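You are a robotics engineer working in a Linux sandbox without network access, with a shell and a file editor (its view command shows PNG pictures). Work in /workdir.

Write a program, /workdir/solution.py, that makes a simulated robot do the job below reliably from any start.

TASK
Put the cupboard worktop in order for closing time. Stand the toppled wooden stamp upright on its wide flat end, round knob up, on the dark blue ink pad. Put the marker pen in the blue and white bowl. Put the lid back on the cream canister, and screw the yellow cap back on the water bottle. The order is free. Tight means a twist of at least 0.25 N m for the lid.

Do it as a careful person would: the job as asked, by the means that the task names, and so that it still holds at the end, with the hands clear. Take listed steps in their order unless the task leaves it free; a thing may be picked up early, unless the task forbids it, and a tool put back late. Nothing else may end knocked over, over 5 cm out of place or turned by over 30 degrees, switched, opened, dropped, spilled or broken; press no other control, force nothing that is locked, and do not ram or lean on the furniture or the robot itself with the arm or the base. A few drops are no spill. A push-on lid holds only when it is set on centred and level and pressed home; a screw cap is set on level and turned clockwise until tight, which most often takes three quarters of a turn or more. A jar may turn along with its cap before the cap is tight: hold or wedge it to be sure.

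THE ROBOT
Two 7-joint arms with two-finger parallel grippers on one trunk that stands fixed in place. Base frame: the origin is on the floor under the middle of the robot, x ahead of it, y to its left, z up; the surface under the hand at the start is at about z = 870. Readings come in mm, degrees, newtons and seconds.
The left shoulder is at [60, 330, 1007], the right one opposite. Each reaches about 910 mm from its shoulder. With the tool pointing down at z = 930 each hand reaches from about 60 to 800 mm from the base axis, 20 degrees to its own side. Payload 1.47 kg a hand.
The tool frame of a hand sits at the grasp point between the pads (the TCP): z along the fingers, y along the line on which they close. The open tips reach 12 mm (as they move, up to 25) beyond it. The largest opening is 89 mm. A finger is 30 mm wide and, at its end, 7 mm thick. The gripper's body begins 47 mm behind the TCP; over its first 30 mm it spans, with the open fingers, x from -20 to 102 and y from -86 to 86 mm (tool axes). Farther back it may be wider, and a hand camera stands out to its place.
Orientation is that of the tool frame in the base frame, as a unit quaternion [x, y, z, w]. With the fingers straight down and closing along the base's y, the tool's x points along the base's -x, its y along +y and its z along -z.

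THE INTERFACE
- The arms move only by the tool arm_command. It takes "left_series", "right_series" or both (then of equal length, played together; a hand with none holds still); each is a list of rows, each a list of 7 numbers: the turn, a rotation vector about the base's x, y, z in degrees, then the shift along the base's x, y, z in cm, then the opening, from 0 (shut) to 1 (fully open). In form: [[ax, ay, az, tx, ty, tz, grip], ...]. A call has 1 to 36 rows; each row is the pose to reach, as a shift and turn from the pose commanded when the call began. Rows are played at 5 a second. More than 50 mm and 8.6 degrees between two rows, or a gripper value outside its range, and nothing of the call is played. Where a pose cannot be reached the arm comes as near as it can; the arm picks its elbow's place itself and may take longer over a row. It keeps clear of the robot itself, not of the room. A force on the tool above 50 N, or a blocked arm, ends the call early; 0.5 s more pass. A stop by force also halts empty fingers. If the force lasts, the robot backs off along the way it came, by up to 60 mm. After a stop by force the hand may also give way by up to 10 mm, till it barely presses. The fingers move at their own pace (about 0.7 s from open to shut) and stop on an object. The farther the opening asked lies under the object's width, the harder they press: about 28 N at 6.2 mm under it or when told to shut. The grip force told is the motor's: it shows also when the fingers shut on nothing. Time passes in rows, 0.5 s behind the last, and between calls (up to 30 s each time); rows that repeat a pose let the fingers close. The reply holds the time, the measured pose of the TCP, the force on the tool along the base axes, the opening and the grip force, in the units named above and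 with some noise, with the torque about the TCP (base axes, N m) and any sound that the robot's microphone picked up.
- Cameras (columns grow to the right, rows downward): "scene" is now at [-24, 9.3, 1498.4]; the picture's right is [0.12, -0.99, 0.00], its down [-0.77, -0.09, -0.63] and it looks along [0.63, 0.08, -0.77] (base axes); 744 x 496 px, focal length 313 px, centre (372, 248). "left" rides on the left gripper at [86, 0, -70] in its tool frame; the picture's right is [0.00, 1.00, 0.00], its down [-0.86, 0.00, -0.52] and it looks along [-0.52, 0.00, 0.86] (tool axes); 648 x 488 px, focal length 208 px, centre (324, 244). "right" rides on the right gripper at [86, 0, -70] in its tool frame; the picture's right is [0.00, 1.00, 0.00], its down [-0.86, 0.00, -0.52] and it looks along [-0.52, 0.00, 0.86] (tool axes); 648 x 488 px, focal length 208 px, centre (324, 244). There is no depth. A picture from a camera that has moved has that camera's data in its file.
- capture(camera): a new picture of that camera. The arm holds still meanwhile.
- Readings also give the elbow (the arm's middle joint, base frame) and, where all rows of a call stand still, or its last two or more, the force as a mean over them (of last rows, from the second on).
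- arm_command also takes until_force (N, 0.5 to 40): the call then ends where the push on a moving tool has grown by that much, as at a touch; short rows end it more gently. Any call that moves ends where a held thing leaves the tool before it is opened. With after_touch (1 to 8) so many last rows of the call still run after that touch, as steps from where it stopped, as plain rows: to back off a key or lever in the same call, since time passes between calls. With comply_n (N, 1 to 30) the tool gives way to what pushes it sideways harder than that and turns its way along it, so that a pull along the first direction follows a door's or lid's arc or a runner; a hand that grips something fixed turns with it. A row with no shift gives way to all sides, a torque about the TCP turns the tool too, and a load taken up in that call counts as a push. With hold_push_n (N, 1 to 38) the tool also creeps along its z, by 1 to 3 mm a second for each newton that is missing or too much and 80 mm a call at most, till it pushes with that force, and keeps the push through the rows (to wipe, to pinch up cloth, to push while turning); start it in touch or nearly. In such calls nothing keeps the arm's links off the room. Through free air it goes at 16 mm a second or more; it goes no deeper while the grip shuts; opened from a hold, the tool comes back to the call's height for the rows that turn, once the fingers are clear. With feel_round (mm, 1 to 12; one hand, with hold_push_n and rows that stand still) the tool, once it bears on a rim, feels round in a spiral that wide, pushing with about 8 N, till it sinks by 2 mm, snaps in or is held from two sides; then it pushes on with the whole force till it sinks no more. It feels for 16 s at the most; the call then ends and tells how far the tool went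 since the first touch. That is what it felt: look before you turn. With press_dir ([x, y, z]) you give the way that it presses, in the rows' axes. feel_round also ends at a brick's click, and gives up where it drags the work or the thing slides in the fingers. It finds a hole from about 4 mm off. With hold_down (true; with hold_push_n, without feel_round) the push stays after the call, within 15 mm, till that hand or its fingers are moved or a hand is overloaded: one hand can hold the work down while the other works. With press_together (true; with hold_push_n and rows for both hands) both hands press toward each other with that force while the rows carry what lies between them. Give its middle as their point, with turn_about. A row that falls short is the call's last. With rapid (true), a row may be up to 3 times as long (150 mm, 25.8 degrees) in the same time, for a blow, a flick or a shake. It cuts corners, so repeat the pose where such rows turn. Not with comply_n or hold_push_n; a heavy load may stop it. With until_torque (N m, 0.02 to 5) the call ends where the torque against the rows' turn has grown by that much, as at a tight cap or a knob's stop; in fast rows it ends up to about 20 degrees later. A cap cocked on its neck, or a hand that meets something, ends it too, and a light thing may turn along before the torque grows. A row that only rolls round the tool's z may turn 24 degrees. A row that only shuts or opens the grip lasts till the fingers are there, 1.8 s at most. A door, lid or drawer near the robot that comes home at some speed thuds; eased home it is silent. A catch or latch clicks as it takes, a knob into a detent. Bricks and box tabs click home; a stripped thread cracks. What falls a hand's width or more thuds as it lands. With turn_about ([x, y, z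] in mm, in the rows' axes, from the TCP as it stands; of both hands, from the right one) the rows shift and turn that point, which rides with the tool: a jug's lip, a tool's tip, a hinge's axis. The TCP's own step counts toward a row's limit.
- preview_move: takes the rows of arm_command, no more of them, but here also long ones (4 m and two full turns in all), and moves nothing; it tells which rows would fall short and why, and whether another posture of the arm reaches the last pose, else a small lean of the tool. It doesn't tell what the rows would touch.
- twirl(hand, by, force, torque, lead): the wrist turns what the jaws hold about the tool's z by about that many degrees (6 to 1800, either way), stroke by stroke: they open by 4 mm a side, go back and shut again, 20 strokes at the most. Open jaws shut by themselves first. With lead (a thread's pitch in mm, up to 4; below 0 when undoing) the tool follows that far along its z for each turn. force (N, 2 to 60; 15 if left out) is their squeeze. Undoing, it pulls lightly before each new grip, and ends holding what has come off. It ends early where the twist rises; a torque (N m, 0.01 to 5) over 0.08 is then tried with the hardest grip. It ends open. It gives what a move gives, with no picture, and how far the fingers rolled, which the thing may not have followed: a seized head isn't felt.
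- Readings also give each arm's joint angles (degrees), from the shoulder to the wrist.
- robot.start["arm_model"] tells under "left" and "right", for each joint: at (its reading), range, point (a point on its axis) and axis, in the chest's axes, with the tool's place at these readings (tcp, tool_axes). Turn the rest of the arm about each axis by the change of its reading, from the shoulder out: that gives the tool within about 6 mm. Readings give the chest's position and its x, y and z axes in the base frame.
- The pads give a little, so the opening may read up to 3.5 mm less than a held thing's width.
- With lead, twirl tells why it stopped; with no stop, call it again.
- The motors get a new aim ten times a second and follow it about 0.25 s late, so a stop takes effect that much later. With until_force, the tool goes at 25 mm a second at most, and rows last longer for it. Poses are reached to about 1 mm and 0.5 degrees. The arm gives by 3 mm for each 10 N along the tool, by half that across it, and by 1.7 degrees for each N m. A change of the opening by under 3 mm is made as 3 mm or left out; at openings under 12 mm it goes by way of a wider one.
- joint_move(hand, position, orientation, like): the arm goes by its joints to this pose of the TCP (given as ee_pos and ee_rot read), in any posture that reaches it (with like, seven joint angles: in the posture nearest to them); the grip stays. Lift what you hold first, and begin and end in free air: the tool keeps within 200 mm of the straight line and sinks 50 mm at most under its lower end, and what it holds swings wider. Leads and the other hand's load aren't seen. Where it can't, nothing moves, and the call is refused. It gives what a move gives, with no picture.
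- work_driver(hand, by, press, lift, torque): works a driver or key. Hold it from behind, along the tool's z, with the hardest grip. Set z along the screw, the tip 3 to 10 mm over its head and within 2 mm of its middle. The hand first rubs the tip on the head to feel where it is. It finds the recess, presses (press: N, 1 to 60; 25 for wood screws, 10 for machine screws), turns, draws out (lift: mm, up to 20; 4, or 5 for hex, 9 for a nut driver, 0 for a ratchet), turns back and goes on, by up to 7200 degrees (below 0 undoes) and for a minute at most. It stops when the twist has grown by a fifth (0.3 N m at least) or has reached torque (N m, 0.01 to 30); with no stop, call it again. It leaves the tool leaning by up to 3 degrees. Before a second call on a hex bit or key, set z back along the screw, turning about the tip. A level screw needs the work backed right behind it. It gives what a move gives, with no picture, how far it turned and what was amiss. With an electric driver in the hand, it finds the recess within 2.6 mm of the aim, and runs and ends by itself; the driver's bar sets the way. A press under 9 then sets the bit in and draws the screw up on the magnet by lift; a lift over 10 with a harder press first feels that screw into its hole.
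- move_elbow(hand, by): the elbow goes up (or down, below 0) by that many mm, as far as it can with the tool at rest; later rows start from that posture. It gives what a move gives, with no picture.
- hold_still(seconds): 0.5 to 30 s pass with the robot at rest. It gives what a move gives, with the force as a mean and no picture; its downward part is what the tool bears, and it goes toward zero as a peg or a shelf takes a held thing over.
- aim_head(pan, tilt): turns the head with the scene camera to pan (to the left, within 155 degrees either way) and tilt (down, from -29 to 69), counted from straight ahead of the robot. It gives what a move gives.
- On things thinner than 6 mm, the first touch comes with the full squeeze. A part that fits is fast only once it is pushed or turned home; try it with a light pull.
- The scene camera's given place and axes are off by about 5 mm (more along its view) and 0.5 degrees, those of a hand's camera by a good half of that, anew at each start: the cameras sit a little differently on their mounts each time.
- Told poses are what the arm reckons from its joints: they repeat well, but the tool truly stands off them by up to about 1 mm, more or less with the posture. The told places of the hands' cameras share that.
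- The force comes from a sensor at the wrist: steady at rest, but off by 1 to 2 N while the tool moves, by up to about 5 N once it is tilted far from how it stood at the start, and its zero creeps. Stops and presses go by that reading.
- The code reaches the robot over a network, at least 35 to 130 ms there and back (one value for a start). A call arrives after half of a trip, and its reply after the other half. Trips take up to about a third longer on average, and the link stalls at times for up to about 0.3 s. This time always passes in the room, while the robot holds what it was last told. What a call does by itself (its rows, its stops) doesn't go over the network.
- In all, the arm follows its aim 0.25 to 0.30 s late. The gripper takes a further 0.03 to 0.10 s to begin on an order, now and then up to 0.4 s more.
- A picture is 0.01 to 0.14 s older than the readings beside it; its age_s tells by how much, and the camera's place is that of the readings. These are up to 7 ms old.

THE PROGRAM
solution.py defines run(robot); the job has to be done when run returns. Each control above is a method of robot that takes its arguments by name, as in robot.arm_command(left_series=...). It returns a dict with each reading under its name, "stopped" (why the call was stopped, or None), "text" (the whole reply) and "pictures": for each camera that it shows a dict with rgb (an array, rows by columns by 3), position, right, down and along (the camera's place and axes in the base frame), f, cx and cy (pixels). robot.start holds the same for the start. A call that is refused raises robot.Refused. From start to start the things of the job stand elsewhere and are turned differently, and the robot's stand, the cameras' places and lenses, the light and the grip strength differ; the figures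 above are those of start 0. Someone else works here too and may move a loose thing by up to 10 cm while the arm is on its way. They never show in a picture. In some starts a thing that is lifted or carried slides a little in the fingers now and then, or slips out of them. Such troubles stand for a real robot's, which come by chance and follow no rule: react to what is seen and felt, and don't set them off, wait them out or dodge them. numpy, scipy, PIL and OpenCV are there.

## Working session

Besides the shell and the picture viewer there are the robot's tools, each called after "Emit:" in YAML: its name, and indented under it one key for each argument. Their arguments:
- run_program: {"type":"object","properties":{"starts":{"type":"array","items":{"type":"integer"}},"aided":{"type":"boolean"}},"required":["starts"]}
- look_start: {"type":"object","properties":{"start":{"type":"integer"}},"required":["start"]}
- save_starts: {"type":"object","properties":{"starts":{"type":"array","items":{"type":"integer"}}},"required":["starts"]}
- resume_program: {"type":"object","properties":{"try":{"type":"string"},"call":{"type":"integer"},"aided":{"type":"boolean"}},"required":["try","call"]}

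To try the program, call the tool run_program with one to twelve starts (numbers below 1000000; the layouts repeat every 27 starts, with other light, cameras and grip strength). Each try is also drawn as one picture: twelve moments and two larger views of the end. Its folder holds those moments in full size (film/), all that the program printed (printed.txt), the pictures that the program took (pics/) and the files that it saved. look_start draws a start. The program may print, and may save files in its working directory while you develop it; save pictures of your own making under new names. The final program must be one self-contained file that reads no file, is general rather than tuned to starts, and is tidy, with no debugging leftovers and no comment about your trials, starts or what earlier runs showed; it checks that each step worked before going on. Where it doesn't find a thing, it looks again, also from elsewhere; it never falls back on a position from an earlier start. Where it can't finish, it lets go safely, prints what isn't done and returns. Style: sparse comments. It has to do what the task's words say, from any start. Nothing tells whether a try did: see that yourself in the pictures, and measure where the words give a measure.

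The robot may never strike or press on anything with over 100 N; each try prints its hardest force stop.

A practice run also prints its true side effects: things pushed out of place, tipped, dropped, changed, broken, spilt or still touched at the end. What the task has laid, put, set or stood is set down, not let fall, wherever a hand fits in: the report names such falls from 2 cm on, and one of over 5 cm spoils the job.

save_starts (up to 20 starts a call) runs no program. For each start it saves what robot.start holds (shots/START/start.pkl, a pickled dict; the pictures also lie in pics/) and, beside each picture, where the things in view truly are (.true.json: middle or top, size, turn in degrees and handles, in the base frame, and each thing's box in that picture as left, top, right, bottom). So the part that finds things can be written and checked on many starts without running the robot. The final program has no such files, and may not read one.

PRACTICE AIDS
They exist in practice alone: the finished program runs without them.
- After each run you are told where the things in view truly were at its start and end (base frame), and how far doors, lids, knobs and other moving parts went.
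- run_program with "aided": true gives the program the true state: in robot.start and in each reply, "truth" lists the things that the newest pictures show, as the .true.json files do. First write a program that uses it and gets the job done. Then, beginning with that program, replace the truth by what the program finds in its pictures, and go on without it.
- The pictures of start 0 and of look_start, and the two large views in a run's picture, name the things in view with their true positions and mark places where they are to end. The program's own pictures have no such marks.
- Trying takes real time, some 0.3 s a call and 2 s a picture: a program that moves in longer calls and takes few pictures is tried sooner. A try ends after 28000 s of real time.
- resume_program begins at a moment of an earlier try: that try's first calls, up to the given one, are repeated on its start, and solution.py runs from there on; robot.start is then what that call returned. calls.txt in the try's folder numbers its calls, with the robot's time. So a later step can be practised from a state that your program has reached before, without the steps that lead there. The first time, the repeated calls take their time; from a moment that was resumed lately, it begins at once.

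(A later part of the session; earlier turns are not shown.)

View /tmp/m1.png

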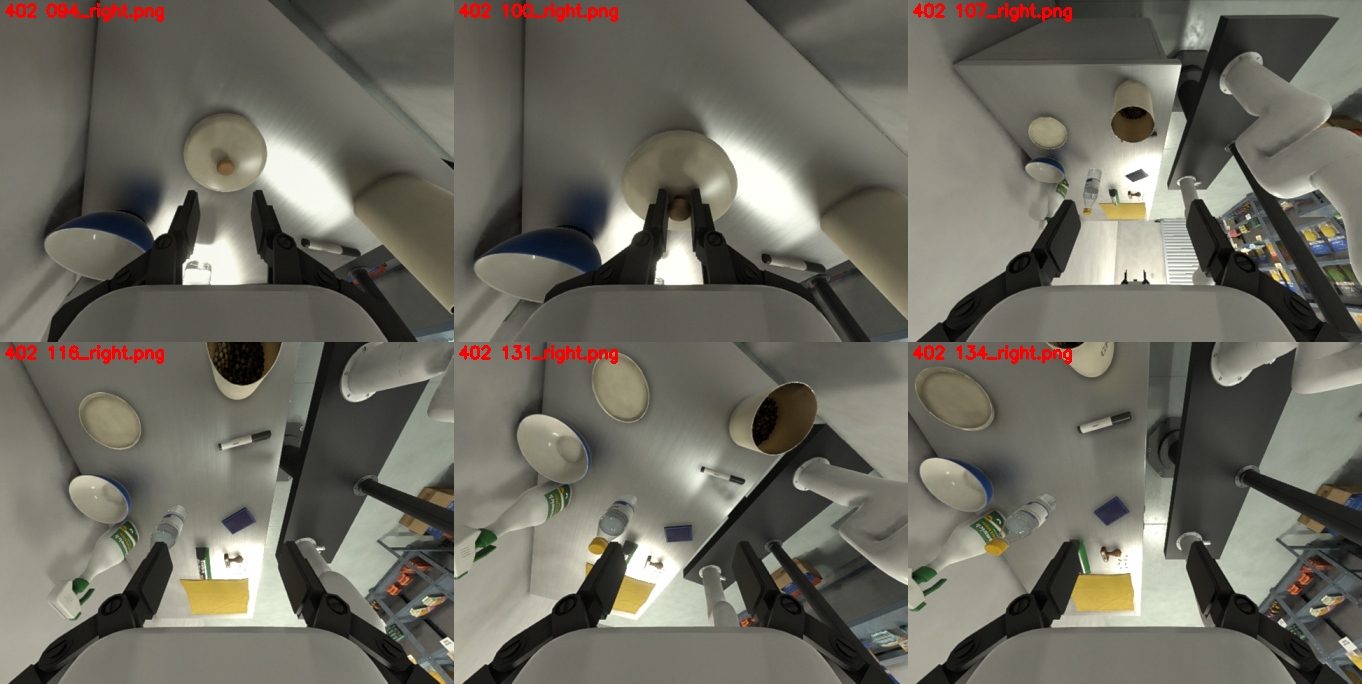

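View /tmp/m.png

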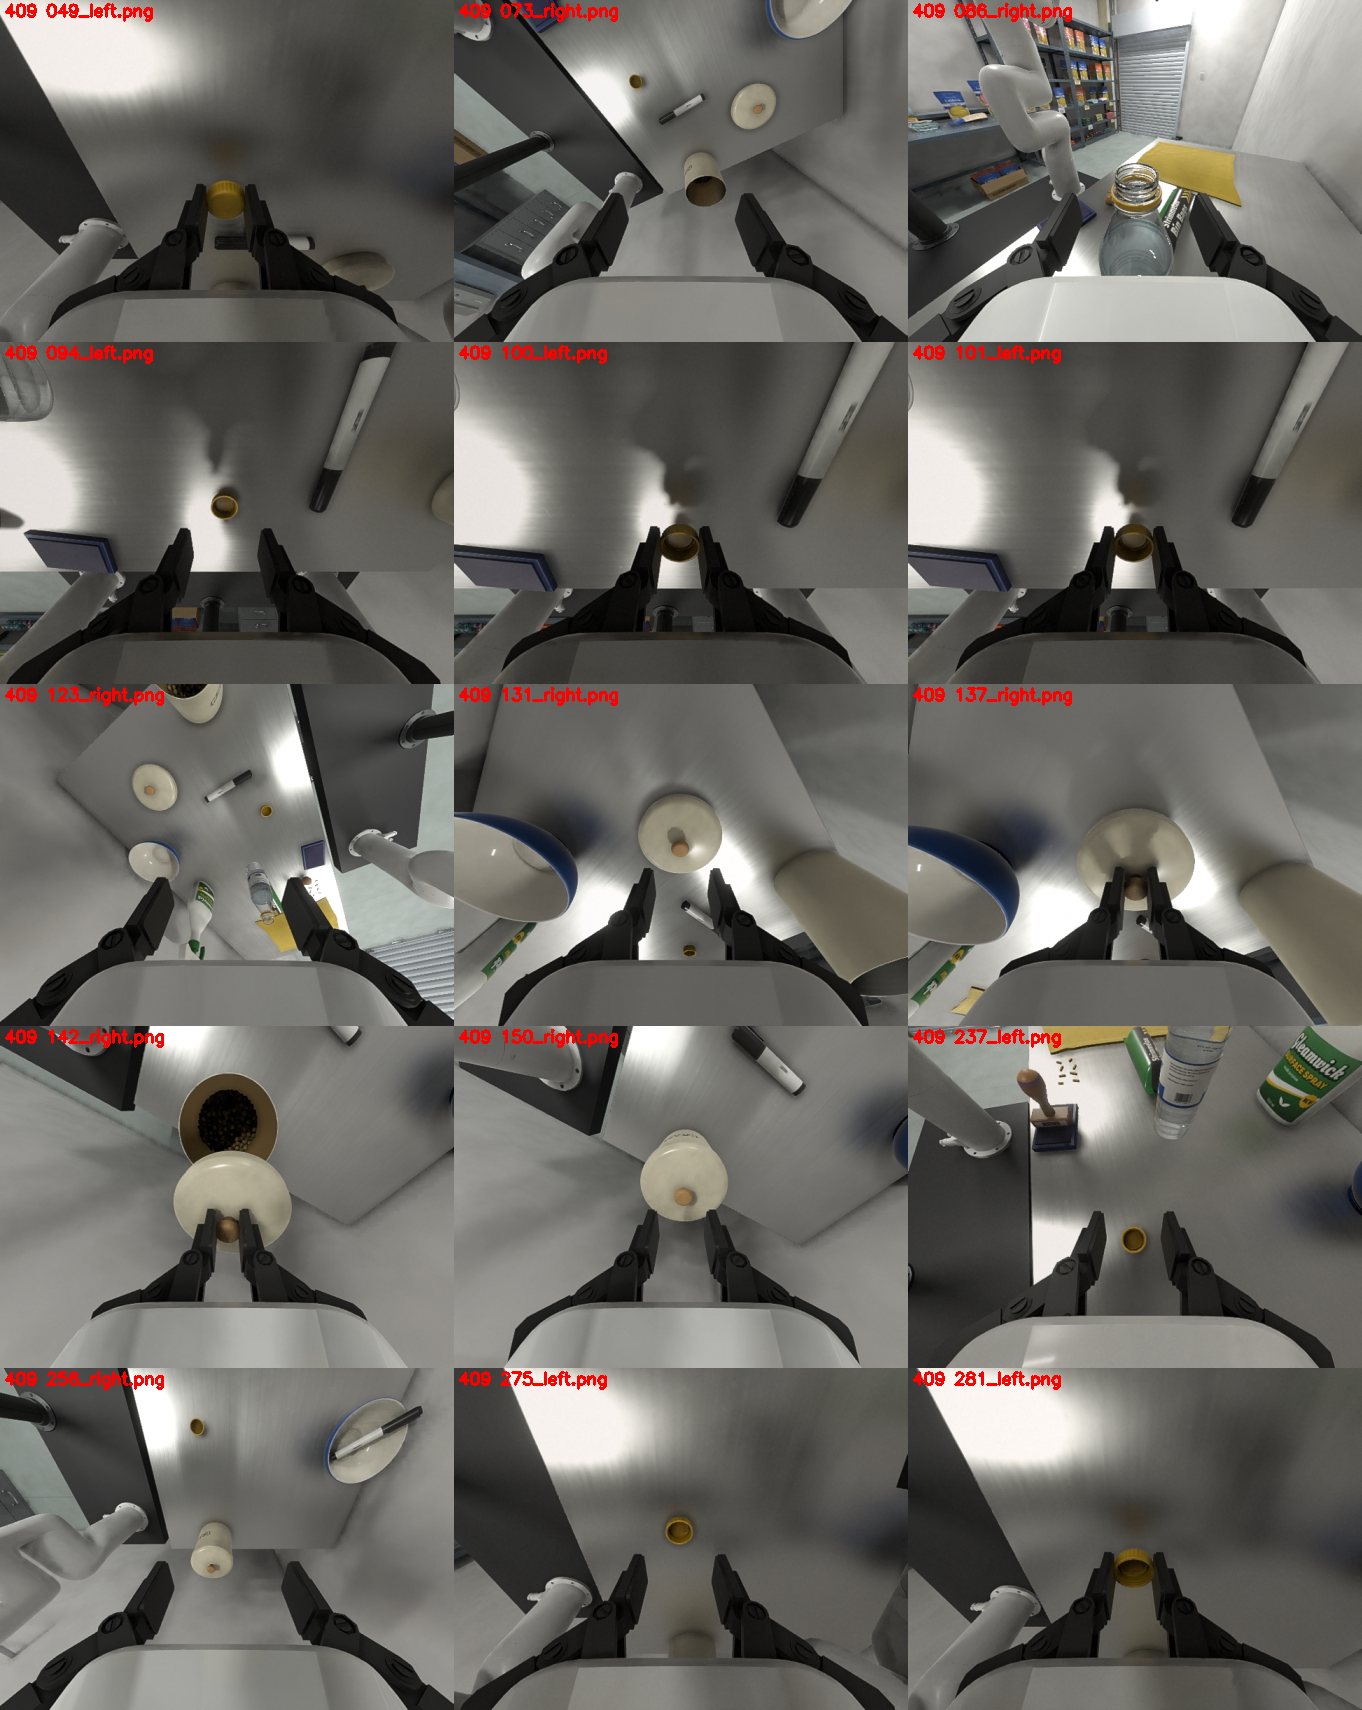

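```bash
cd /workdir && cat src/10_head.py src/20_things.py
```

```text
"""Tidy the worktop: cap on the bottle, lid on the canister, pen in the bowl, stamp on the pad.

Lengths are in mm and angles in degrees, in the base frame unless named otherwise.
"""
from collections import namedtuple
from copy import copy
from functools import partial
from itertools import combinations_with_replacement, product

import cv2
import numpy as np
from scipy.optimize import least_squares
from scipy.spatial.transform import Rotation

HANDS = ("left", "right")
OTHER = {"left": "right", "right": "left"}
SIDE = {"left": 1.0, "right": -1.0}
TOP = 870.0
SPAN = 88.9
EX, EY, EZ = np.eye(3)
DOWN = np.diag([-1.0, 1.0, -1.0])
CAMERA = (86.0, 0.0, -70.0)


class Trouble(Exception):
    """A step did not work as it should."""


class NoWay(Trouble):
    """A thing cannot be brought to its place from where it lies."""


# ---------------------------------------------------------------- geometry

def spin(vector):
    return Rotation.from_rotvec(vector, degrees=True).as_matrix()


def turn_between(a, b):
    return Rotation.from_matrix(b @ np.swapaxes(a, -1, -2)).as_rotvec(degrees=True)


def heading(angle):
    return np.array([np.cos(np.radians(angle)), np.sin(np.radians(angle)), 0.0])


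def bearing(vector):
    return np.degrees(np.arctan2(vector[1], vector[0]))


def wrap(angle):
    return (angle + 180.0) % 360.0 - 180.0


def ramp(x, low, high):
    return np.clip((x - low) / (high - low), 0.0, 1.0)


def apart(a, b):
    return float(np.hypot(a[0] - b[0], a[1] - b[1]))


def at_height(p, z):
    return np.array([p[0], p[1], z], float)


class Pose(namedtuple("Pose", "p R")):
    def __call__(self, points):
        return np.asarray(points, float) @ self.R.T + self.p

    def __matmul__(self, other):
        return Pose(self(other.p), self.R @ other.R)

    def inverse(self):
        return Pose(-self.p @ self.R, self.R.T)

    def shifted(self, by):
        return Pose(self.p + by, self.R)

    def upright(self, z):
        return Pose(at_height(self.p, z), spin(EZ * bearing(self.R[:, 0])))

    def near(self, other, distance, angle):
        return np.linalg.norm(self.p - other.p) < distance and np.linalg.norm(turn_between(self.R, other.R)) < angle

    @property
    def lean(self):
        return np.degrees(np.arccos(np.clip(self.R[2, 2], -1.0, 1.0)))


def backed(pose, by):
    return pose.shifted(-by * pose.R[:, 2])


def tip_depth(opening):
    """How far the fingertips reach beyond the TCP at this opening."""
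    return np.sqrt(55.0 ** 2 - (opening / 2 - 9.0) ** 2) - 30.0


def lathe(profile, n=48):
    angles = np.arange(n) * 360.0 / n
    return np.array([heading(a) * r + EZ * z for r, z in profile for a in angles])


def lattice(xs, ys, zs):
    return np.array(list(product(xs, ys, zs)), float)


def outward(points):
    flat = points * [1, 1, 0]
    return flat / np.linalg.norm(flat, axis=1, keepdims=True)


# ---------------------------------------------------------------- the things

# A cue is a set of points that show a colour (or lack it, with sign -1); an outline is a convex
# part whose edge is looked for. A rest is a way in which the thing can lie on a flat top.
Cue = namedtuple("Cue", "colour points sign normals", defaults=(1, None))
Outline = namedtuple("Outline", "colour points")
Kind = namedtuple("Kind", "cues outlines symmetry rests solids")

STANDING = Pose(np.zeros(3), np.eye(3))
CAP_R, CAP_H, CAP_GRASP = 15.6, 12.8, 27.1
BOTTLE_R, BOTTLE_WAIST, BOTTLE_H, RING_H, CAP_SEAT = 32.0, 60.0, 213.0, 199.4, 203.0
CANISTER_R, CANISTER_H = 53.0, 135.0
LID_R, LID_H, LID_CROWN, LID_SEAT = 56.0, 44.0, 25.0, 122.0
PAD_H = 13.0
PEN_R, PEN_HALF = 9.0, 67.5
BOWL_R, BOWL_H = 75.0, 68.0
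BOWL_INSIDE = np.array([(0, 11), (28, 12), (42, 20), (55, 32), (65, 47), (72, 68)], float)
KNOB = np.array([0.0, 0.0, 61.0])
HOMES = {"cap": "bottle", "lid": "canister", "pen": "bowl", "stamp": "pad"}
WANTED = {"cap": "tight on the bottle", "lid": "on the canister", "pen": "in the bowl", "stamp": "standing on the pad"}


def disc(radius, z):
    return np.vstack([lathe([(radius, z)], 14), lathe([(radius / 2, z)], 6)])


def wall(colour, profile, sink=0.0):
    points = lathe(profile, 20)
    return Cue(colour, points, 1, outward(points) - EZ * sink)


def faces(colour, parts):
    return Cue(colour, np.vstack([points for _, points in parts]), 1,
               np.vstack([np.tile(normal, (len(points), 1)) for normal, points in parts]))


def label(angles, heights):
    """Points on the oval body of the spray bottle."""
    return np.array([heading(a) * [55, 29, 0] + EZ * z for a in angles for z in heights])


def along_x(points):
    return points[:, [2, 0, 1]]


KINDS = {
    "cap": Kind(
        [Cue("yellow", disc(11, 12)), *(Cue("yellow", lathe([(r, 7)], 16), -1) for r in (25, 38))],
        [Outline("gold", lathe([(CAP_R, 0), (CAP_R, 11.6), (14.8, CAP_H)]))],
        0, [STANDING], [("post", CAP_R, 0, CAP_H)]),
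    "bottle": Kind(
        [wall("trace", [(15, RING_H)], -0.3), Cue("warm", lathe([(29, RING_H)], 16), -1),
         Cue("water", lathe([(12, 112), (12, 126), (10, 140)], 5)),
         Cue("warm", lathe([(14, 70), (14, 105)], 5), -1)],
        [Outline("gold", lathe([(15.7, RING_H - 2.1), (15.7, RING_H + 2.1)]))],
        0, [STANDING], [("post", BOTTLE_R, 0, 150), ("post", 25, 150, 175), ("post", 17, 175, 218)]),
    "canister": Kind(
        [Cue("inside", disc(44, CANISTER_H)), Cue("inside", lathe([(61, CANISTER_H)], 20), -1)],
        [Outline("inside", lathe([(51.3, CANISTER_H - 1.2)]))],
        0, [STANDING], [("post", CANISTER_R, 0, CANISTER_H)]),
    "lid": Kind(
        [Cue("cream", lathe([(46, 20), (34, 22)], 12)), Cue("wood", disc(5, 39))],
        [Outline("cream", lathe([(54.9, -0.5), (55, 14.5), (53.3, 18), (49.3, 20.6)])),
         Outline("wood", lathe([(8.6, 34.6), (11.1, 38.6), (8.6, 42.6)], 24))],
        0, [STANDING], [("post", LID_R, 0, LID_CROWN), ("post", 11, LID_CROWN, LID_H)]),
    "pad": Kind(
        [Cue("navy", lattice((-43, -22, 0, 22, 43), (-28, -10, 10, 28), [PAD_H])),
         Cue("navy", np.vstack([lattice((-40, -20, 0, 20, 40), (-44, 44), [8]),
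                                lattice((-59, 59), (-26, -9, 9, 26), [8])]), -1)],
        [Outline("navy", lattice((-49.1, 49.1), (-34, 34), (1.5, 10)))],
        180, [STANDING], [("box", (-50, -35, 0), (50, 35, PAD_H))]),
    "bowl": Kind(
        [wall("blue", [(68, 48), (73, 60)], 0.6), Cue("ivory", disc(55, BOWL_H)),
         Cue("ivory", lathe([(88, BOWL_H)], 20), -1)],
        [Outline("ivory", lathe([(73, BOWL_H - 0.5)]))],
        0, [STANDING], [("shell", BOWL_INSIDE)]),
    "pen": Kind(
        [Cue("dark", lattice((23, 33, 43, 53, 62), (-4, 4), [0])),
         Cue("light", lattice((-54, -42, -30, -18, -6, 8), (-3, 3), [2])),
         Cue("dark", np.vstack([lattice((25, 42, 60), (-19, 19), [0]), [[80, 0, 0]]]), -1),
         Cue("light", lattice((-50, -25, 0), (-16, 16), [0]), -1)],
        [Outline("black", along_x(lathe([(9, 19), (9, 66)], 12))),
         Outline("black", along_x(lathe([(8.2, -67), (8.2, -59)], 12)))],
        360, [Pose(EZ * PEN_R, np.eye(3))], [("box", (-PEN_HALF, -9, -9), (PEN_HALF, 9, 9))]),
    "stamp": Kind(
        [Cue("wood", np.vstack([lattice((-9, 0, 9), [0], (52, 60)), lattice([0], [0], (26, 35, 44, 72))])),
         faces("grain", [(EZ, lattice((-26, -17, 17, 26), (-9, 9), [18]))]
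               + [(s * EX, lattice([s * 31], (-8, 8), (7, 14))) for s in (-1, 1)]
               + [(s * EY, lattice((-28, -14, 14, 28), [s * 16], [16.5])) for s in (-1, 1)]),
         Cue("wood", np.vstack([lattice((-24, 24), [0], (48, 62, 76)), lattice((-12, 12), [0], [90]),
                                lattice((-40, 40), [0], (5, 15))]), -1)],
        [Outline("wood", lattice((-30.8, 30.8), (-15.5, 15.5), (14.6, 17.6))),
         Outline("wood", lathe([(7.3, 37), (14.7, 57), (15.3, 63), (13.6, 69), (7.8, 74.5), (1, 77)], 16))],
        360, [Pose(EZ * 16, spin(EX * 90)), STANDING, Pose(EZ * 31, spin(EY * 104))],
        [("box", (-31, -16, 0), (31, 16, 18)), ("box", (-15, -15, 18), (15, 15, 78))]),
    "foot": Kind([], [], 0, [], [("box", (-31, -16, 0), (31, 16, 18))]),
    "spray": Kind(
        [Cue("leafy", lattice((-7, 7), [0], (214, 224))),
         Cue("leafy", np.array([(-38, 0, 212), (-39, 0, 224), (-47, 0, 260), (0, 0, 219)])),
         faces("leafy", [(heading(a), label([a], (16, 38, 60, 88))) for a in (-130, -110, -90, -70, -50)]),
         Cue("green", np.vstack([label((-115, -90, -65), (112, -10)), lattice((-64, 64), [0], (30, 70))]), -1)],
        [Outline("green", lathe([(16.5, 210), (16.5, 229)], 16)),
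         Outline("green", lattice((-55, -40), (-8, 8), (252, 269))),
         *(Outline("green", label((a, a + 29), (8, 98))) for a in (-148, -119, -90, -61))],
        360, [STANDING],
        [("box", (-57, -20, 0), (57, 20, 130)), ("box", (-42, -31, 0), (42, 31, 130)),
         ("box", (-44, -25, 130), (44, 25, 200)), ("box", (-60, -20, 200), (60, 20, 273))]),
    "roll": Kind(
        [Cue("wrapper", lattice((-80, -55, -28, 0, 28, 55, 80), (-14, 0, 14), [28])),
         faces("green", [(np.array([0, y, z - 26]) / 26, lattice((-60, -30, 0, 30, 60), [y], [z]))
                         for y, z in ((13, 48), (20, 42), (25, 33))]),
         Cue("green", lattice((-60, -30, 0, 30, 60), (0, -10), [51]), -1),
         Cue("wrapper", np.vstack([lattice((-60, 0, 60), (-44, 44), [28]), lattice((-110, 110), [0], [28])]), -1)],
        [Outline("wrapper", np.vstack([along_x(lathe([(25.5, -73), (25.5, 73)], 16)) + EZ * 26.5,
                                       lattice((-94, 94), (-25, 25), [26])]))],
        360, [STANDING], [("box", (-84, -27, 0), (84, 27, 55)), ("box", (-97, -27, 0), (97, 27, 36))]),
    "fingers": Kind(
        [], [Outline("black", np.vstack([lattice((-15.4, 14), [side * 44.95], (11.8, -18)),
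                                         lattice([14], [side * 52.7], (11.8, 2))])) for side in (-1, 1)], 0, [], []),
}


def over_pad(points, pad):
    return np.all(np.abs(pad.inverse()(points)[:, :2]) < (52, 37), 1)


def propped(stamp, pad):
    """The pose of a stamp on its side, with those of its three ends raised that lie over the pad."""
    ends = stamp([(-26, 0, 9), (26, 0, 9), KNOB])
    rise = TOP + 16 + PAD_H * over_pad(ends, pad) - ends[:, 2]
    ahead, aside, up = np.linalg.solve(np.c_[(ends - stamp.p)[:, :2], np.ones(3)], rise)
    return Pose(stamp.p + EZ * up, spin(np.degrees([aside, -ahead, 0])) @ stamp.R)
```

```bash
cd /workdir && cat src/45_plan.py src/48_tasks.py; sed -n 318,400p src/50_worker.py
```

```text
# ---------------------------------------------------------------- planning

# A route is a list of tool poses, of which the first is approached from above. A task offers routes
# by (cost, key); its fingers stand at `opening`, or at `width` on the thing, and may come at what `touch`
# names. A plan's `lead` lists the poses up to the route; given a `posture`, the third is reached by the joints.
Load = namedtuple("Load", "name grasp width source", defaults=(None,))
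Task = namedtuple("Task", "options route opening width touch load", defaults=(SPAN, SPAN, (), None))
Plan = namedtuple("Plan", "cost hand key lead posture final")
HIGH = TOP + 345.0


def without(task, key):
    return task._replace(options=[option for option in task.options if option[1] != key])


def stack(routes):
    return np.array([[w.p for w in r] for r in routes]), np.array([[w.R for w in r] for r in routes])


def subdivide(places, turns, size=30.0):
    """The poses along straight legs, each with the number of its leg, for many routes of equal length."""
    yield 0, places[:, 0], turns[:, 0]
    for i in range(places.shape[1] - 1):
        shift, turn = places[:, i + 1] - places[:, i], turn_between(turns[:, i], turns[:, i + 1])
        count = int(np.ceil(max(np.linalg.norm(shift, axis=1).max() / size,
                                np.linalg.norm(turn, axis=1).max() * 2.5 / size)))
        for t in np.arange(1, count + 1) / max(count, 1):
            yield i, places[:, i] + shift * t, spin(turn * t) @ turns[:, i]


def hand_gap(room, task, p, R):
    """The room that is left round the gripper and its load; fingertips may come nearer."""
    def placed(points):
        return p[:, None] + points[:, :3] @ np.swapaxes(R, 1, 2)
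    balls = gripper_balls(task.opening)
    points = placed(balls)
    gap = np.minimum(room.gap(points, balls[:, 3], task.touch), points[..., 2] - balls[:, 3] - TOP + 3)
    gap[:, :6] += 3
    gap = gap.min(1)
    if gap.min() < 20:
        corners = placed(np.vstack([finger_corners(task.opening), finger_corners(task.width)]))
        gap = np.minimum(gap, room.gap(corners, 0, task.touch).min(1) + 1)
    if task.load:
        balls = cover(task.load.name)
        points = placed(task.load.grasp(balls[:, :3]))
        gap = np.minimum(gap, room.gap(points, balls[:, 3], (*task.touch, "bowl")).min(1) + 3)
    return gap


def body_gap(arm, room, task, q):
    tcp, R, points, axes = arm.chain(q)
    centres, radii = arm.links(points, axes)
    links = np.minimum(room.gap(centres[:, 3:], radii[3:]), centres[:, 3:, 2] - radii[3:] - TOP - 10).min(1)
    hand = tcp[:, None] + np.array([(0, 0, -20), (0, 0, -110), CAMERA, (0, 0, -210)]) @ np.swapaxes(R, 1, 2)
    own = np.concatenate([centres[:, :3], centres[:, :1] - EZ * 110], 1)
    folded = np.linalg.norm(np.concatenate([hand, centres[:, -2:]], 1)[:, :, None] - own[:, None], axis=3)
    return np.minimum(np.minimum(links - 6, folded.min((1, 2)) - 138), hand_gap(room, task, tcp, R))


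def tightness(gap):
    return np.where(gap < 2, np.inf, 60 * np.exp(-np.maximum(gap, 0) / 7))


def rehearse(arm, room, task, q, routes, leaving=None):
    """Follows routes from postures q: the cost of each (infinite if it fails) and its last posture.

    Given `leaving`, the fingers keep that opening for two legs, and the start may be a tight place.
    """
    places, turns = stack(routes)
    # A leg of about half a turn might be taken either way round.
    half_turn = (np.sum(turns[:, 1:] * turns[:, :-1], (2, 3)) < -0.96).any(1)
    cost, worst, ease = np.where(half_turn, np.inf, 0.0), np.full(len(q), 99.0), np.full(len(q), 99.0)
    alive, q = np.arange(len(q)), q.copy()
    for count, (leg, p, R) in enumerate(subdivide(places, turns)):
        moved = 0
        for _ in range(3):
            change, error = arm.step(q[alive], p[alive], R[alive])
            q[alive] += change
            moved = moved + change
        early = leaving is not None and leg < 2
        gap = body_gap(arm, room, task._replace(opening=leaving, width=leaving) if early else task, q[alive])
        margin = np.minimum(q[alive] - arm.limits[:, 0], arm.limits[:, 1] - q[alive]).min(1)
        if count == 0:
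            first_gap, first_margin = gap.min(), margin.min()
        if leaving is not None and count < 3:
            gap, margin = gap + max(0, 12 - first_gap), margin + max(0, 8 - first_margin)
        worst[alive], ease[alive] = np.minimum(worst[alive], gap), np.minimum(ease[alive], margin)
        cost[alive] += (0.006 * np.abs(moved).sum(1) + 0.02 * np.maximum(np.abs(moved).max(1) - 14, 0) ** 2
                        + 1.5 * np.exp(-np.maximum(gap, 0) / 12))
        failed = (gap < 2) | (margin < 3) | (error > 1.0)
        cost[alive[failed]] = np.inf
        alive = alive[~failed]
        if not len(alive):
            break
    twisted = 0.05 * np.abs(q[:, 2]) + 0.15 * np.maximum(np.abs(q[:, 1]) - 50, 0)
    return cost + tightness(worst) + 25 * np.exp(-np.maximum(ease, 0) / 9) + twisted, q


def swing_cost(arm, room, task, start, goals):
    """The cost of going to each posture by the joints."""
    path = start + np.linspace(0, 1, 16)[:, None, None] * (goals - start)
    gap = body_gap(arm, room, task, path.reshape(-1, 7)).reshape(16, -1).min(0)
    tcp = arm.chain(path.reshape(-1, 7))[0].reshape(16, -1, 3)
    stray = np.linalg.norm(tcp - np.linspace(tcp[0], tcp[-1], 16), axis=2).max(0)
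    sink = np.minimum(tcp[0, :, 2], tcp[-1, :, 2]) - tcp[..., 2].min(0)
    cost = tightness(gap - 8) + 0.012 * np.abs(goals - start).sum(1)
    return np.where((stray < 170) & (sink < 40), cost, np.inf)


def extremes(arm, room, task, routes):
    """The least room for the hand and the longest reach on each route."""
    gap, reach = np.full(len(routes), 99.0), np.zeros(len(routes))
    for _, p, R in subdivide(*stack(routes), size=20.0):
        gap, reach = np.minimum(gap, hand_gap(room, task, p, R)), np.maximum(reach, arm.reach(p, R))
    return gap, reach


def shortlist(arm, room, task):
    """The options whose routes are in reach and leave room for the hand, the best first."""
    routes = [task.route(key) for _, key in task.options]
    if not routes:
        return []
    cost = np.array([c for c, _ in task.options], float)
    gap, reach = extremes(arm, room, task, routes)
    rank = cost + tightness(gap) + np.where(reach > 642, np.inf, 0.25 * np.maximum(reach - 590, 0))
    return [(rank[i], cost[i], task.options[i][1], routes[i]) for i in np.argsort(rank) if np.isfinite(rank[i])]


def aloft(arm, pose, z):
    """A pose lifted to height z, and drawn in toward the shoulder as far as the reach demands."""
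    spots = at_height(pose.p, max(z, pose.p[2])) - np.arange(0, 300, 10)[:, None] * heading(
        bearing(pose.p - arm.points[0]))
    return Pose(spots[np.argmax(arm.reach(spots, pose.R) <= max(610, arm.reach(*pose)))], pose.R)


def way_up(arm, room, task, q, opening):
    """The best way from posture q up into free air: its three poses, its cost and its last posture."""
    here = Pose(*(part[0] for part in arm.chain(q[None])[:2]))
    exits = [(0, here), (8, aloft(arm, here, here.p[2] + 70)), (8, backed(here, 60)), (12, backed(here, 130))]
    tries = list(product(exits, (0, 100, 200)))
    ways = [[here, out, aloft(arm, out, HIGH - less)] for (_, out), less in tries]
    costs, finals = rehearse(arm, room, task, np.tile(q, (len(ways), 1)), ways, opening)
    k = np.argmin(costs + [extra + less / 2 for (extra, _), less in tries])
    return ways[k], costs[k], finals[k]


def plan(hand, arm, room, task, q=None, opening=SPAN):
    """The best way from posture q to one of a task's routes, or None; without q, the best route."""
    rng = np.random.default_rng(0)
    listed, best = shortlist(arm, room, task), None
    if q is not None:
        (here, out, raised), rise, risen = way_up(arm, room, task, q, opening)
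    for first in range(0, min(len(listed), 240), 24):
        batch = listed[first:first + 24]
        if best and batch[0][0] > best.cost - 15:
            break
        tries = [item for item in batch for _ in range(10)]
        ways = [way for *_, route in batch for way in [[aloft(arm, route[0], HIGH), *route]] * 10]
        places, turns = stack(ways)
        postures = arm.postures(places[:, 0], turns[:, 0], rng)
        costs, finals = rehearse(arm, room, task, postures, ways)
        costs += [item[1] for item in tries]
        fine = np.isfinite(costs)
        if q is not None and fine.any():
            costs[fine] += swing_cost(arm, room, task, risen, postures[fine])
            costs += rise / 3 + (48 if task.load else 4)
        k = np.argmin(costs)
        lead = None if q is None else [out, raised, *ways[k][:2]]
        plans = [Plan(costs[k], hand, tries[k][2], lead, postures[k], finals[k])]
        if q is not None:
            tries, ways = list(product(batch, (0, 50, 100, 160, 225, 300))), []
            for (*_, route), lift in tries:
                level = max(here.p[2], route[0].p[2])
                level = max(level, min(level + lift, HIGH + 40))
                ways.append([here, out, aloft(arm, out, level), aloft(arm, route[0], level), *route])
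            costs, finals = rehearse(arm, room, task, np.tile(q, (len(ways), 1)), ways, opening)
            costs += [item[1] + lift * (0.045 if task.load else 0.005) for item, lift in tries]
            k = np.argmin(costs)
            plans.append(Plan(costs[k], hand, tries[k][0][2], ways[k][1:5], None, finals[k]))
        best = cheapest(plans + [best])
    return best


def cheapest(plans):
    return min((p for p in plans if p and np.isfinite(p.cost)), key=lambda p: p.cost, default=None)


# ---------------------------------------------------------------- routes for the steps

ROUND = range(0, 360, 15)


def pointing_down(yaw):
    return spin(EZ * yaw) @ DOWN


def pinch(point, R, openings, floor):
    """The tool pose that gets the pads as far round `point` as the floor allows, and how far that is."""
    corners = np.vstack([finger_corners(w) for w in openings]) @ R.T
    tip = tip_depth(openings[-1])
    room = point[2] - floor + (corners[:, 2] - tip * R[2, 2]).min()
    side = np.sign(R[2, 0])
    steps = lattice(np.arange(0, 12.1, 0.5), [0], np.arange(-9, 13.1, 0.5))
    spots = steps * [-side, 0, -1] + [0, 0, tip]
    fits = (spots @ R[2] - tip * R[2, 2]) <= room
    bite = np.where(fits, np.minimum(15 - steps[:, 0], steps[:, 2]) - 0.05 * steps[:, 0], -99)
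    return Pose(point - R @ spots[np.argmax(bite)], R), bite.max()


def parking(hand):
    def route(yaw):
        return [Pose(np.array([420, 420 * SIDE[hand], TOP + 400]),
                     spin(EZ * (yaw - 90 * SIDE[hand])) @ spin(EY * -22) @ DOWN)]
    return Task([(abs(yaw) / 5, yaw) for yaw in (0, -15, 15)], route)


def drawing_back(hand, R, load):
    """Takes a hand out of the way without tipping it; a load is kept low where there is room."""
    def route(key):
        x, y, z, yaw = key
        return [Pose(np.array([x, y * SIDE[hand], TOP + z]), spin(EZ * yaw) @ R)]
    keys = product((460, 400, 520), (370, 310, 430), (130, 240, 370) if load else [370], (0, -30, 30, -60, 60))
    options = [(np.hypot(k[0] - 460, k[1] - 370) / 12 + k[2] / 10 + abs(k[3]) / 10, k) for k in keys]
    return carrying(load, options, route, 0) if load else Task(options, route)


def looking_down(spot):
    def route(key):
        yaw, height = key
        R = pointing_down(yaw)
        return [Pose(at_height(spot, HIGH + height) - 30 * R[:, 0], R)]
    return Task([(k[1] / 10, k) for k in product(ROUND[::2], (10, 60))], route)


def carrying(load, options, route, slack, touch=()):
    """A task with a load, at the end of which the fingers open by `slack`."""
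    return Task(options, route, load.width + slack, load.width, touch, load)


def taking_from_above(at, name, height, width, opening):
    """Fingers straight down round a cap or a knob, their tips `height` over the thing's foot."""
    def route(yaw):
        grasp = Pose(at[name].p + EZ * (height + tip_depth(width)), pointing_down(yaw))
        return [grasp.shifted(EZ * 65), grasp]
    return Task([(0, yaw) for yaw in ROUND], route, opening, width, (name,))


def taking_cap(at):
    return taking_from_above(at, "cap", CAP_GRASP - tip_depth(2 * CAP_R), 2 * CAP_R, 54)


def tipping_cap(at):
    """Takes the cap between the pads' corners and tips it by nearly a quarter turn."""
    def route(key):
        def pose(turn, height):
            R = spin(EZ * key[0]) @ spin(EY * (key[1] - turn)) @ DOWN
            return Pose(at["cap"].p + EZ * height - R @ (-11, 0, tip_depth(2 * CAP_R) - 2), R)
        return [pose(0, 75), pose(0, CAP_H / 2), pose(0, 21), pose(42, 22), pose(85, 18.5)]
    return Task([(key[1] - 52, key) for key in product(ROUND, (52, 58, 64))], route, 46, 2 * CAP_R, ("cap",))


def taking_lid(at):
    return taking_from_above(at, "lid", LID_CROWN + 3, 20.5, 46)


def hop(shift):
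    """The steps of a shift along the top, lifted on the way by as much as its z says."""
    return shift * EZ, shift, shift * [1, 1, 0]


def holding_bottle(at, way, shift):
    """Level fingers that come down on both sides of the bottle."""
    def route(key):
        turn, height = key
        hold = Pose(at["bottle"].p + EZ * height, np.c_[EZ, heading(way + turn - 90), heading(way + turn)])
        over = backed(hold, 10).shifted(EZ * (238 - height))
        return [over, hold.shifted(EZ * 55), hold, *(hold.shifted(step) for step in hop(shift))]
    return Task([(abs(k[0]) / 7 + abs(k[1] - 112) / 3, k) for k in product((0, -7, 7), (112, 104, 118))],
                route, SPAN, BOTTLE_WAIST, ("bottle",))


def topping(at, load, rim, aside, level):
    """Brings a cap or a lid over its vessel, to the side at first so that the camera sees past it."""
    def route(yaw):
        R = pointing_down(yaw) @ level
        seat = Pose(at[HOMES[load.name]].p + EZ * rim - R @ load.grasp.p, R)
        view = seat.shifted(EZ * 42 - aside * heading(bearing(R[:, 0])))
        return [view, seat.shifted(EZ * 12), seat.shifted(-EZ * 16)]
    return carrying(load, [(0, yaw) for yaw in ROUND], route, 15, (HOMES[load.name],))


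def capping(at, load):
    return topping(at, load, BOTTLE_H, 25, np.eye(3))


def lidding(at, load):
    return topping(at, load, CANISTER_H, 60, spin(np.degrees(np.cross(load.grasp.R[:, 2], -EZ))))


def taking(touch, grasp, keys, opening, width):
    """Comes at a thing along the fingers; `grasp` gives the pose and the cost for each key."""
    def route(key):
        pose = grasp(*key)[0]
        return [backed(pose, 68), pose]
    options = [(grasp(*key)[1], key) for key in keys]
    return Task([option for option in options if np.isfinite(option[0])], route, opening, width, touch)


def shallowness(bite):
    return np.inf if bite < 3 else 0.6 * max(10 - bite, 0) ** 2


def taking_pen(at):
    def grasp(along, pitch, roll, flip):
        pen = at["pen"]
        R = pen.R @ spin(EX * roll) @ spin(EY * pitch) @ pointing_down(flip)
        pose, bite = pinch(pen(EX * along), R, (36, 2 * PEN_R), pen.p[2] - PEN_R + 2)
        return pose, abs(along) / 5 + abs(pitch) / 4 + abs(roll) + shallowness(bite + 1.5)
    return taking(["pen"], grasp, product((0, -22, 22, -44, 44), (0, -15, 15, -30, 30), (0, -7, 7), (0, 180)), 36, 17)


def pen_rest(slope):
    """Where the middle of a sloping pen lies lowest in the bowl: its distance off the axis and its height."""
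    line = np.linspace(PEN_R - PEN_HALF, PEN_HALF - PEN_R, 40)[:, None] * spin(EY * -slope)[:, 0]
    spots = lattice(np.arange(0, 34.0), [0], np.arange(45, 85.0))
    clear = solid_distance(("shell", BOWL_INSIDE), spots[:, None] + line).min(1) > PEN_R
    return min(spots[clear], key=lambda spot: spot[2] + 0.1 * spot[0])


def dropping_off_pen(at, load):
    slopes = {30: 0, 20: 3, 8: 40}
    rests = {slope: pen_rest(slope) for slope in slopes}
    unrolled = spin(EX * np.degrees(np.arctan2(-load.grasp.R[2, 1], -load.grasp.R[2, 2])))
    tool = Pose(np.zeros(3), unrolled) @ load.grasp.inverse()

    def route(key):
        way, slope, end, roll = key
        frame = Pose(at["bowl"].p, spin(EZ * way))
        pen = frame @ Pose(rests[slope] + EZ * 3, spin(EY * -slope) @ spin(EX * roll) @ spin(EZ * end))
        release = pen @ tool
        return [release.shifted(EZ * 62), release, backed(release, 45).shifted(EZ * 15)]
    keys = product(ROUND, rests, (0, 180), (0, -20, 20, -40, 40))
    keys = [key for key in keys if route(key)[1](CAMERA)[2] > TOP + BOWL_H + 32]
    return carrying(load, [(slopes[k[1]] + abs(k[3]) / 6, k) for k in keys], route, 17)


def taking_knob(at):
    """A hold on the stamp's knob; if it lies, the fingers lean toward the foot, so as to end up above the top."""
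    stamp = at["stamp"]

    def from_above(tilt, yaw):
        R = pointing_down(yaw) @ spin(EY * tilt)
        return Pose(stamp(KNOB) - R[:, 2] * (tip_depth(31) - 14), R), tilt / 3

    def across(tilt, roll, flip):
        R = spin(EZ * bearing(stamp.R[:, 2])) @ spin(EX * roll) @ spin(EY * tilt) @ pointing_down(flip)
        pose, bite = pinch(stamp(KNOB - EZ * 2), R, (48, 31), stamp(KNOB)[2] - 13)
        return pose, 6 + abs(tilt - 35) / 3 + abs(roll) / 3 + shallowness(bite)
    if stamp.lean < 30:
        return taking(["stamp"], from_above, product((0, 25), ROUND), 48, 31)
    return taking(["stamp"], across, product((10, 18, 26, 34, 42, 50), (0, -8, 8), (0, 180)), 48, 31)


def taking_foot(at):
    """A hold on both ends of the lying stamp's foot, with the fingertips short of its sole."""
    stamp = at["stamp"]

    def grasp(tilt, clearance, flip):
        frame = Pose(stamp.p, spin(EZ * bearing(stamp.R[:, 2])))
        R = spin(EY * tilt) @ pointing_down(flip)
        sine, cosine = np.sin(np.radians(tilt)), np.cos(np.radians(tilt))
        tips = np.array([3 + 15 * cosine, 0, clearance - 16 + 15 * sine])
        bite = 16 - tips[2] - (tips[0] - 11) * sine / cosine
        return frame @ Pose(tips - R[:, 2] * tip_depth(62), R), abs(tilt - 35) / 3 + shallowness(bite) + propping
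    propping = 2 * abs(stamp.lean - 90)
    level = stamp.lean > 60 and abs(stamp.R[2, 0]) < 0.12
    keys = product((14, 20, 26, 33, 40, 47), (4, 10, 15.5), (0, 180)) if level else ()
    return taking(["stamp", "foot"], grasp, keys, 77, 62)


def standing_stamp(at, load):
    def route(yaw):
        release = at["pad"] @ Pose(EZ * PAD_H, spin(EZ * yaw)) @ load.grasp.inverse()
        return [release.shifted(EZ * 40), release, backed(release, 60)]
    options = [(8 * abs(np.sin(np.radians(yaw))), yaw) for yaw in range(0, 360, 10)]
    return carrying(load, options, route, 17, ("pad",))


def seizing(at, name, point, depths, width, yaws):
    """A hold at any tilt round a point of a thing, with the fingertips at one of these depths under it."""
    middle = at[name](point)

    def grasp(yaw, tilt, roll, depth, flip):
        R = spin(EZ * (bearing(at[name].R[:, 2]) + yaw)) @ spin(EX * roll) @ spin(EY * tilt) @ pointing_down(flip)
        pose, bite = pinch(middle, R, (width + 15, width), middle[2] - depth)
        return pose, abs(tilt) / 5 + abs(roll) + abs(point[0]) + shallowness(bite + 1)
    keys = product(yaws, range(-45, 46, 15), (0, -10, 10), depths, (0, 180))
    return taking([name, "foot"] if name == "stamp" and point[2] < 18 else [name], grasp, keys, width + 15, width)


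def any_holds(name, pose):
    """All the holds that may get a thing out of a corner."""
    if name == "pen":
        return [taking_pen]
    yaws = ROUND[:12] if pose.lean < 30 else range(-45, 46, 15)
    holds = [{"cap": (EZ * 8, [6], 2 * CAP_R, yaws), "lid": (EZ * 38, [10], 20.5, yaws),
              "stamp": (KNOB - EZ * 2, [13, 6], 31, yaws)}[name]]
    if name == "stamp" and abs(pose.R[2, 1]) > 0.9:
        holds += [((0, 0, 10), [12, 3], 62, [0]), *(((x, 0, 9), [12, 3], 18, [90]) for x in (-25, 25))]
    return [partial(seizing, name=name, point=p, depths=d, width=w, yaws=y) for p, d, w, y in holds]


def laying_out(at, load, spots):
    """Sets a thing down the way it lay, at the clearest of some spots; the stamp with its knob toward the robot."""
    lay, middle = load.source, cover(load.name)[:, :3].mean(0)

    def route(key):
        spot, yaw = key
        R = spin(EZ * yaw) @ lay.R
        release = Pose(at_height(spots[spot] - R @ middle, lay.p[2]), R) @ load.grasp.inverse()
        return [release.shifted(EZ * 55), release.shifted(EZ * 10), backed(release, 60)]

    def awkward(yaw):
        return abs(wrap(bearing(lay.R[:, 2]) + yaw - 180)) / 4 if lay.lean > 30 else 0
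    room = Room({name: pose for name, pose in at.items() if name != load.name})
    clear = room.gap(spots[:, None] + [EZ * 5, EZ * 60], 0).min(1)
    costs = np.maximum(130 - clear, 0) / 2 + [apart(spot, (450, 0)) / 15 + apart(spot, lay.p) / 30 for spot in spots]
    keys = product(np.argsort(costs)[:12], ROUND[::2])
    return carrying(load, [(costs[spot] + awkward(yaw), (spot, yaw)) for spot, yaw in keys], route, 17)
        return views

    def overview(self):
        for hand in HANDS:
            self.park(hand)
        return [self.look(camera) for camera in self.mounts]

    def take_stock(self, first=False):
        """Looks over the whole worktop, and again from other places while something is missing."""
        views = self.overview()
        if first:
            self.survey(views)
        views += self.look_down([(450, 150)])
        if first:
            self.survey(views)
            marks = {n: self.at[n] for n in ("canister", "lid", "pad", "cap", "bottle") if n in self.at}
            fit(marks, views, cameras=["scene"], reaches=(14, 8, 4, 3))
        missing = self.survey(views)
        for spots in ([(545, 170), (330, 110)], [(545, 360), (340, 330)]):
            if set(missing) - {"roll"}:
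                views = self.look_down(spots)
                missing = self.survey(views, missing) if views else missing
        if self.spots is None and self.at:
            # The worktop's edges are not known, but what lies between two things on it is on it too.
            pairs = combinations_with_replacement([at_height(pose.p, TOP) for pose in self.at.values()], 2)
            self.spots = np.mean(list(pairs), 1)

    def get_ready(self):
        self.survey([self.view(*item) for item in self.robot.start["pictures"].items()])
        self.call("aim_head", pan=0, tilt=48)
        self.take_stock(first=True)
```

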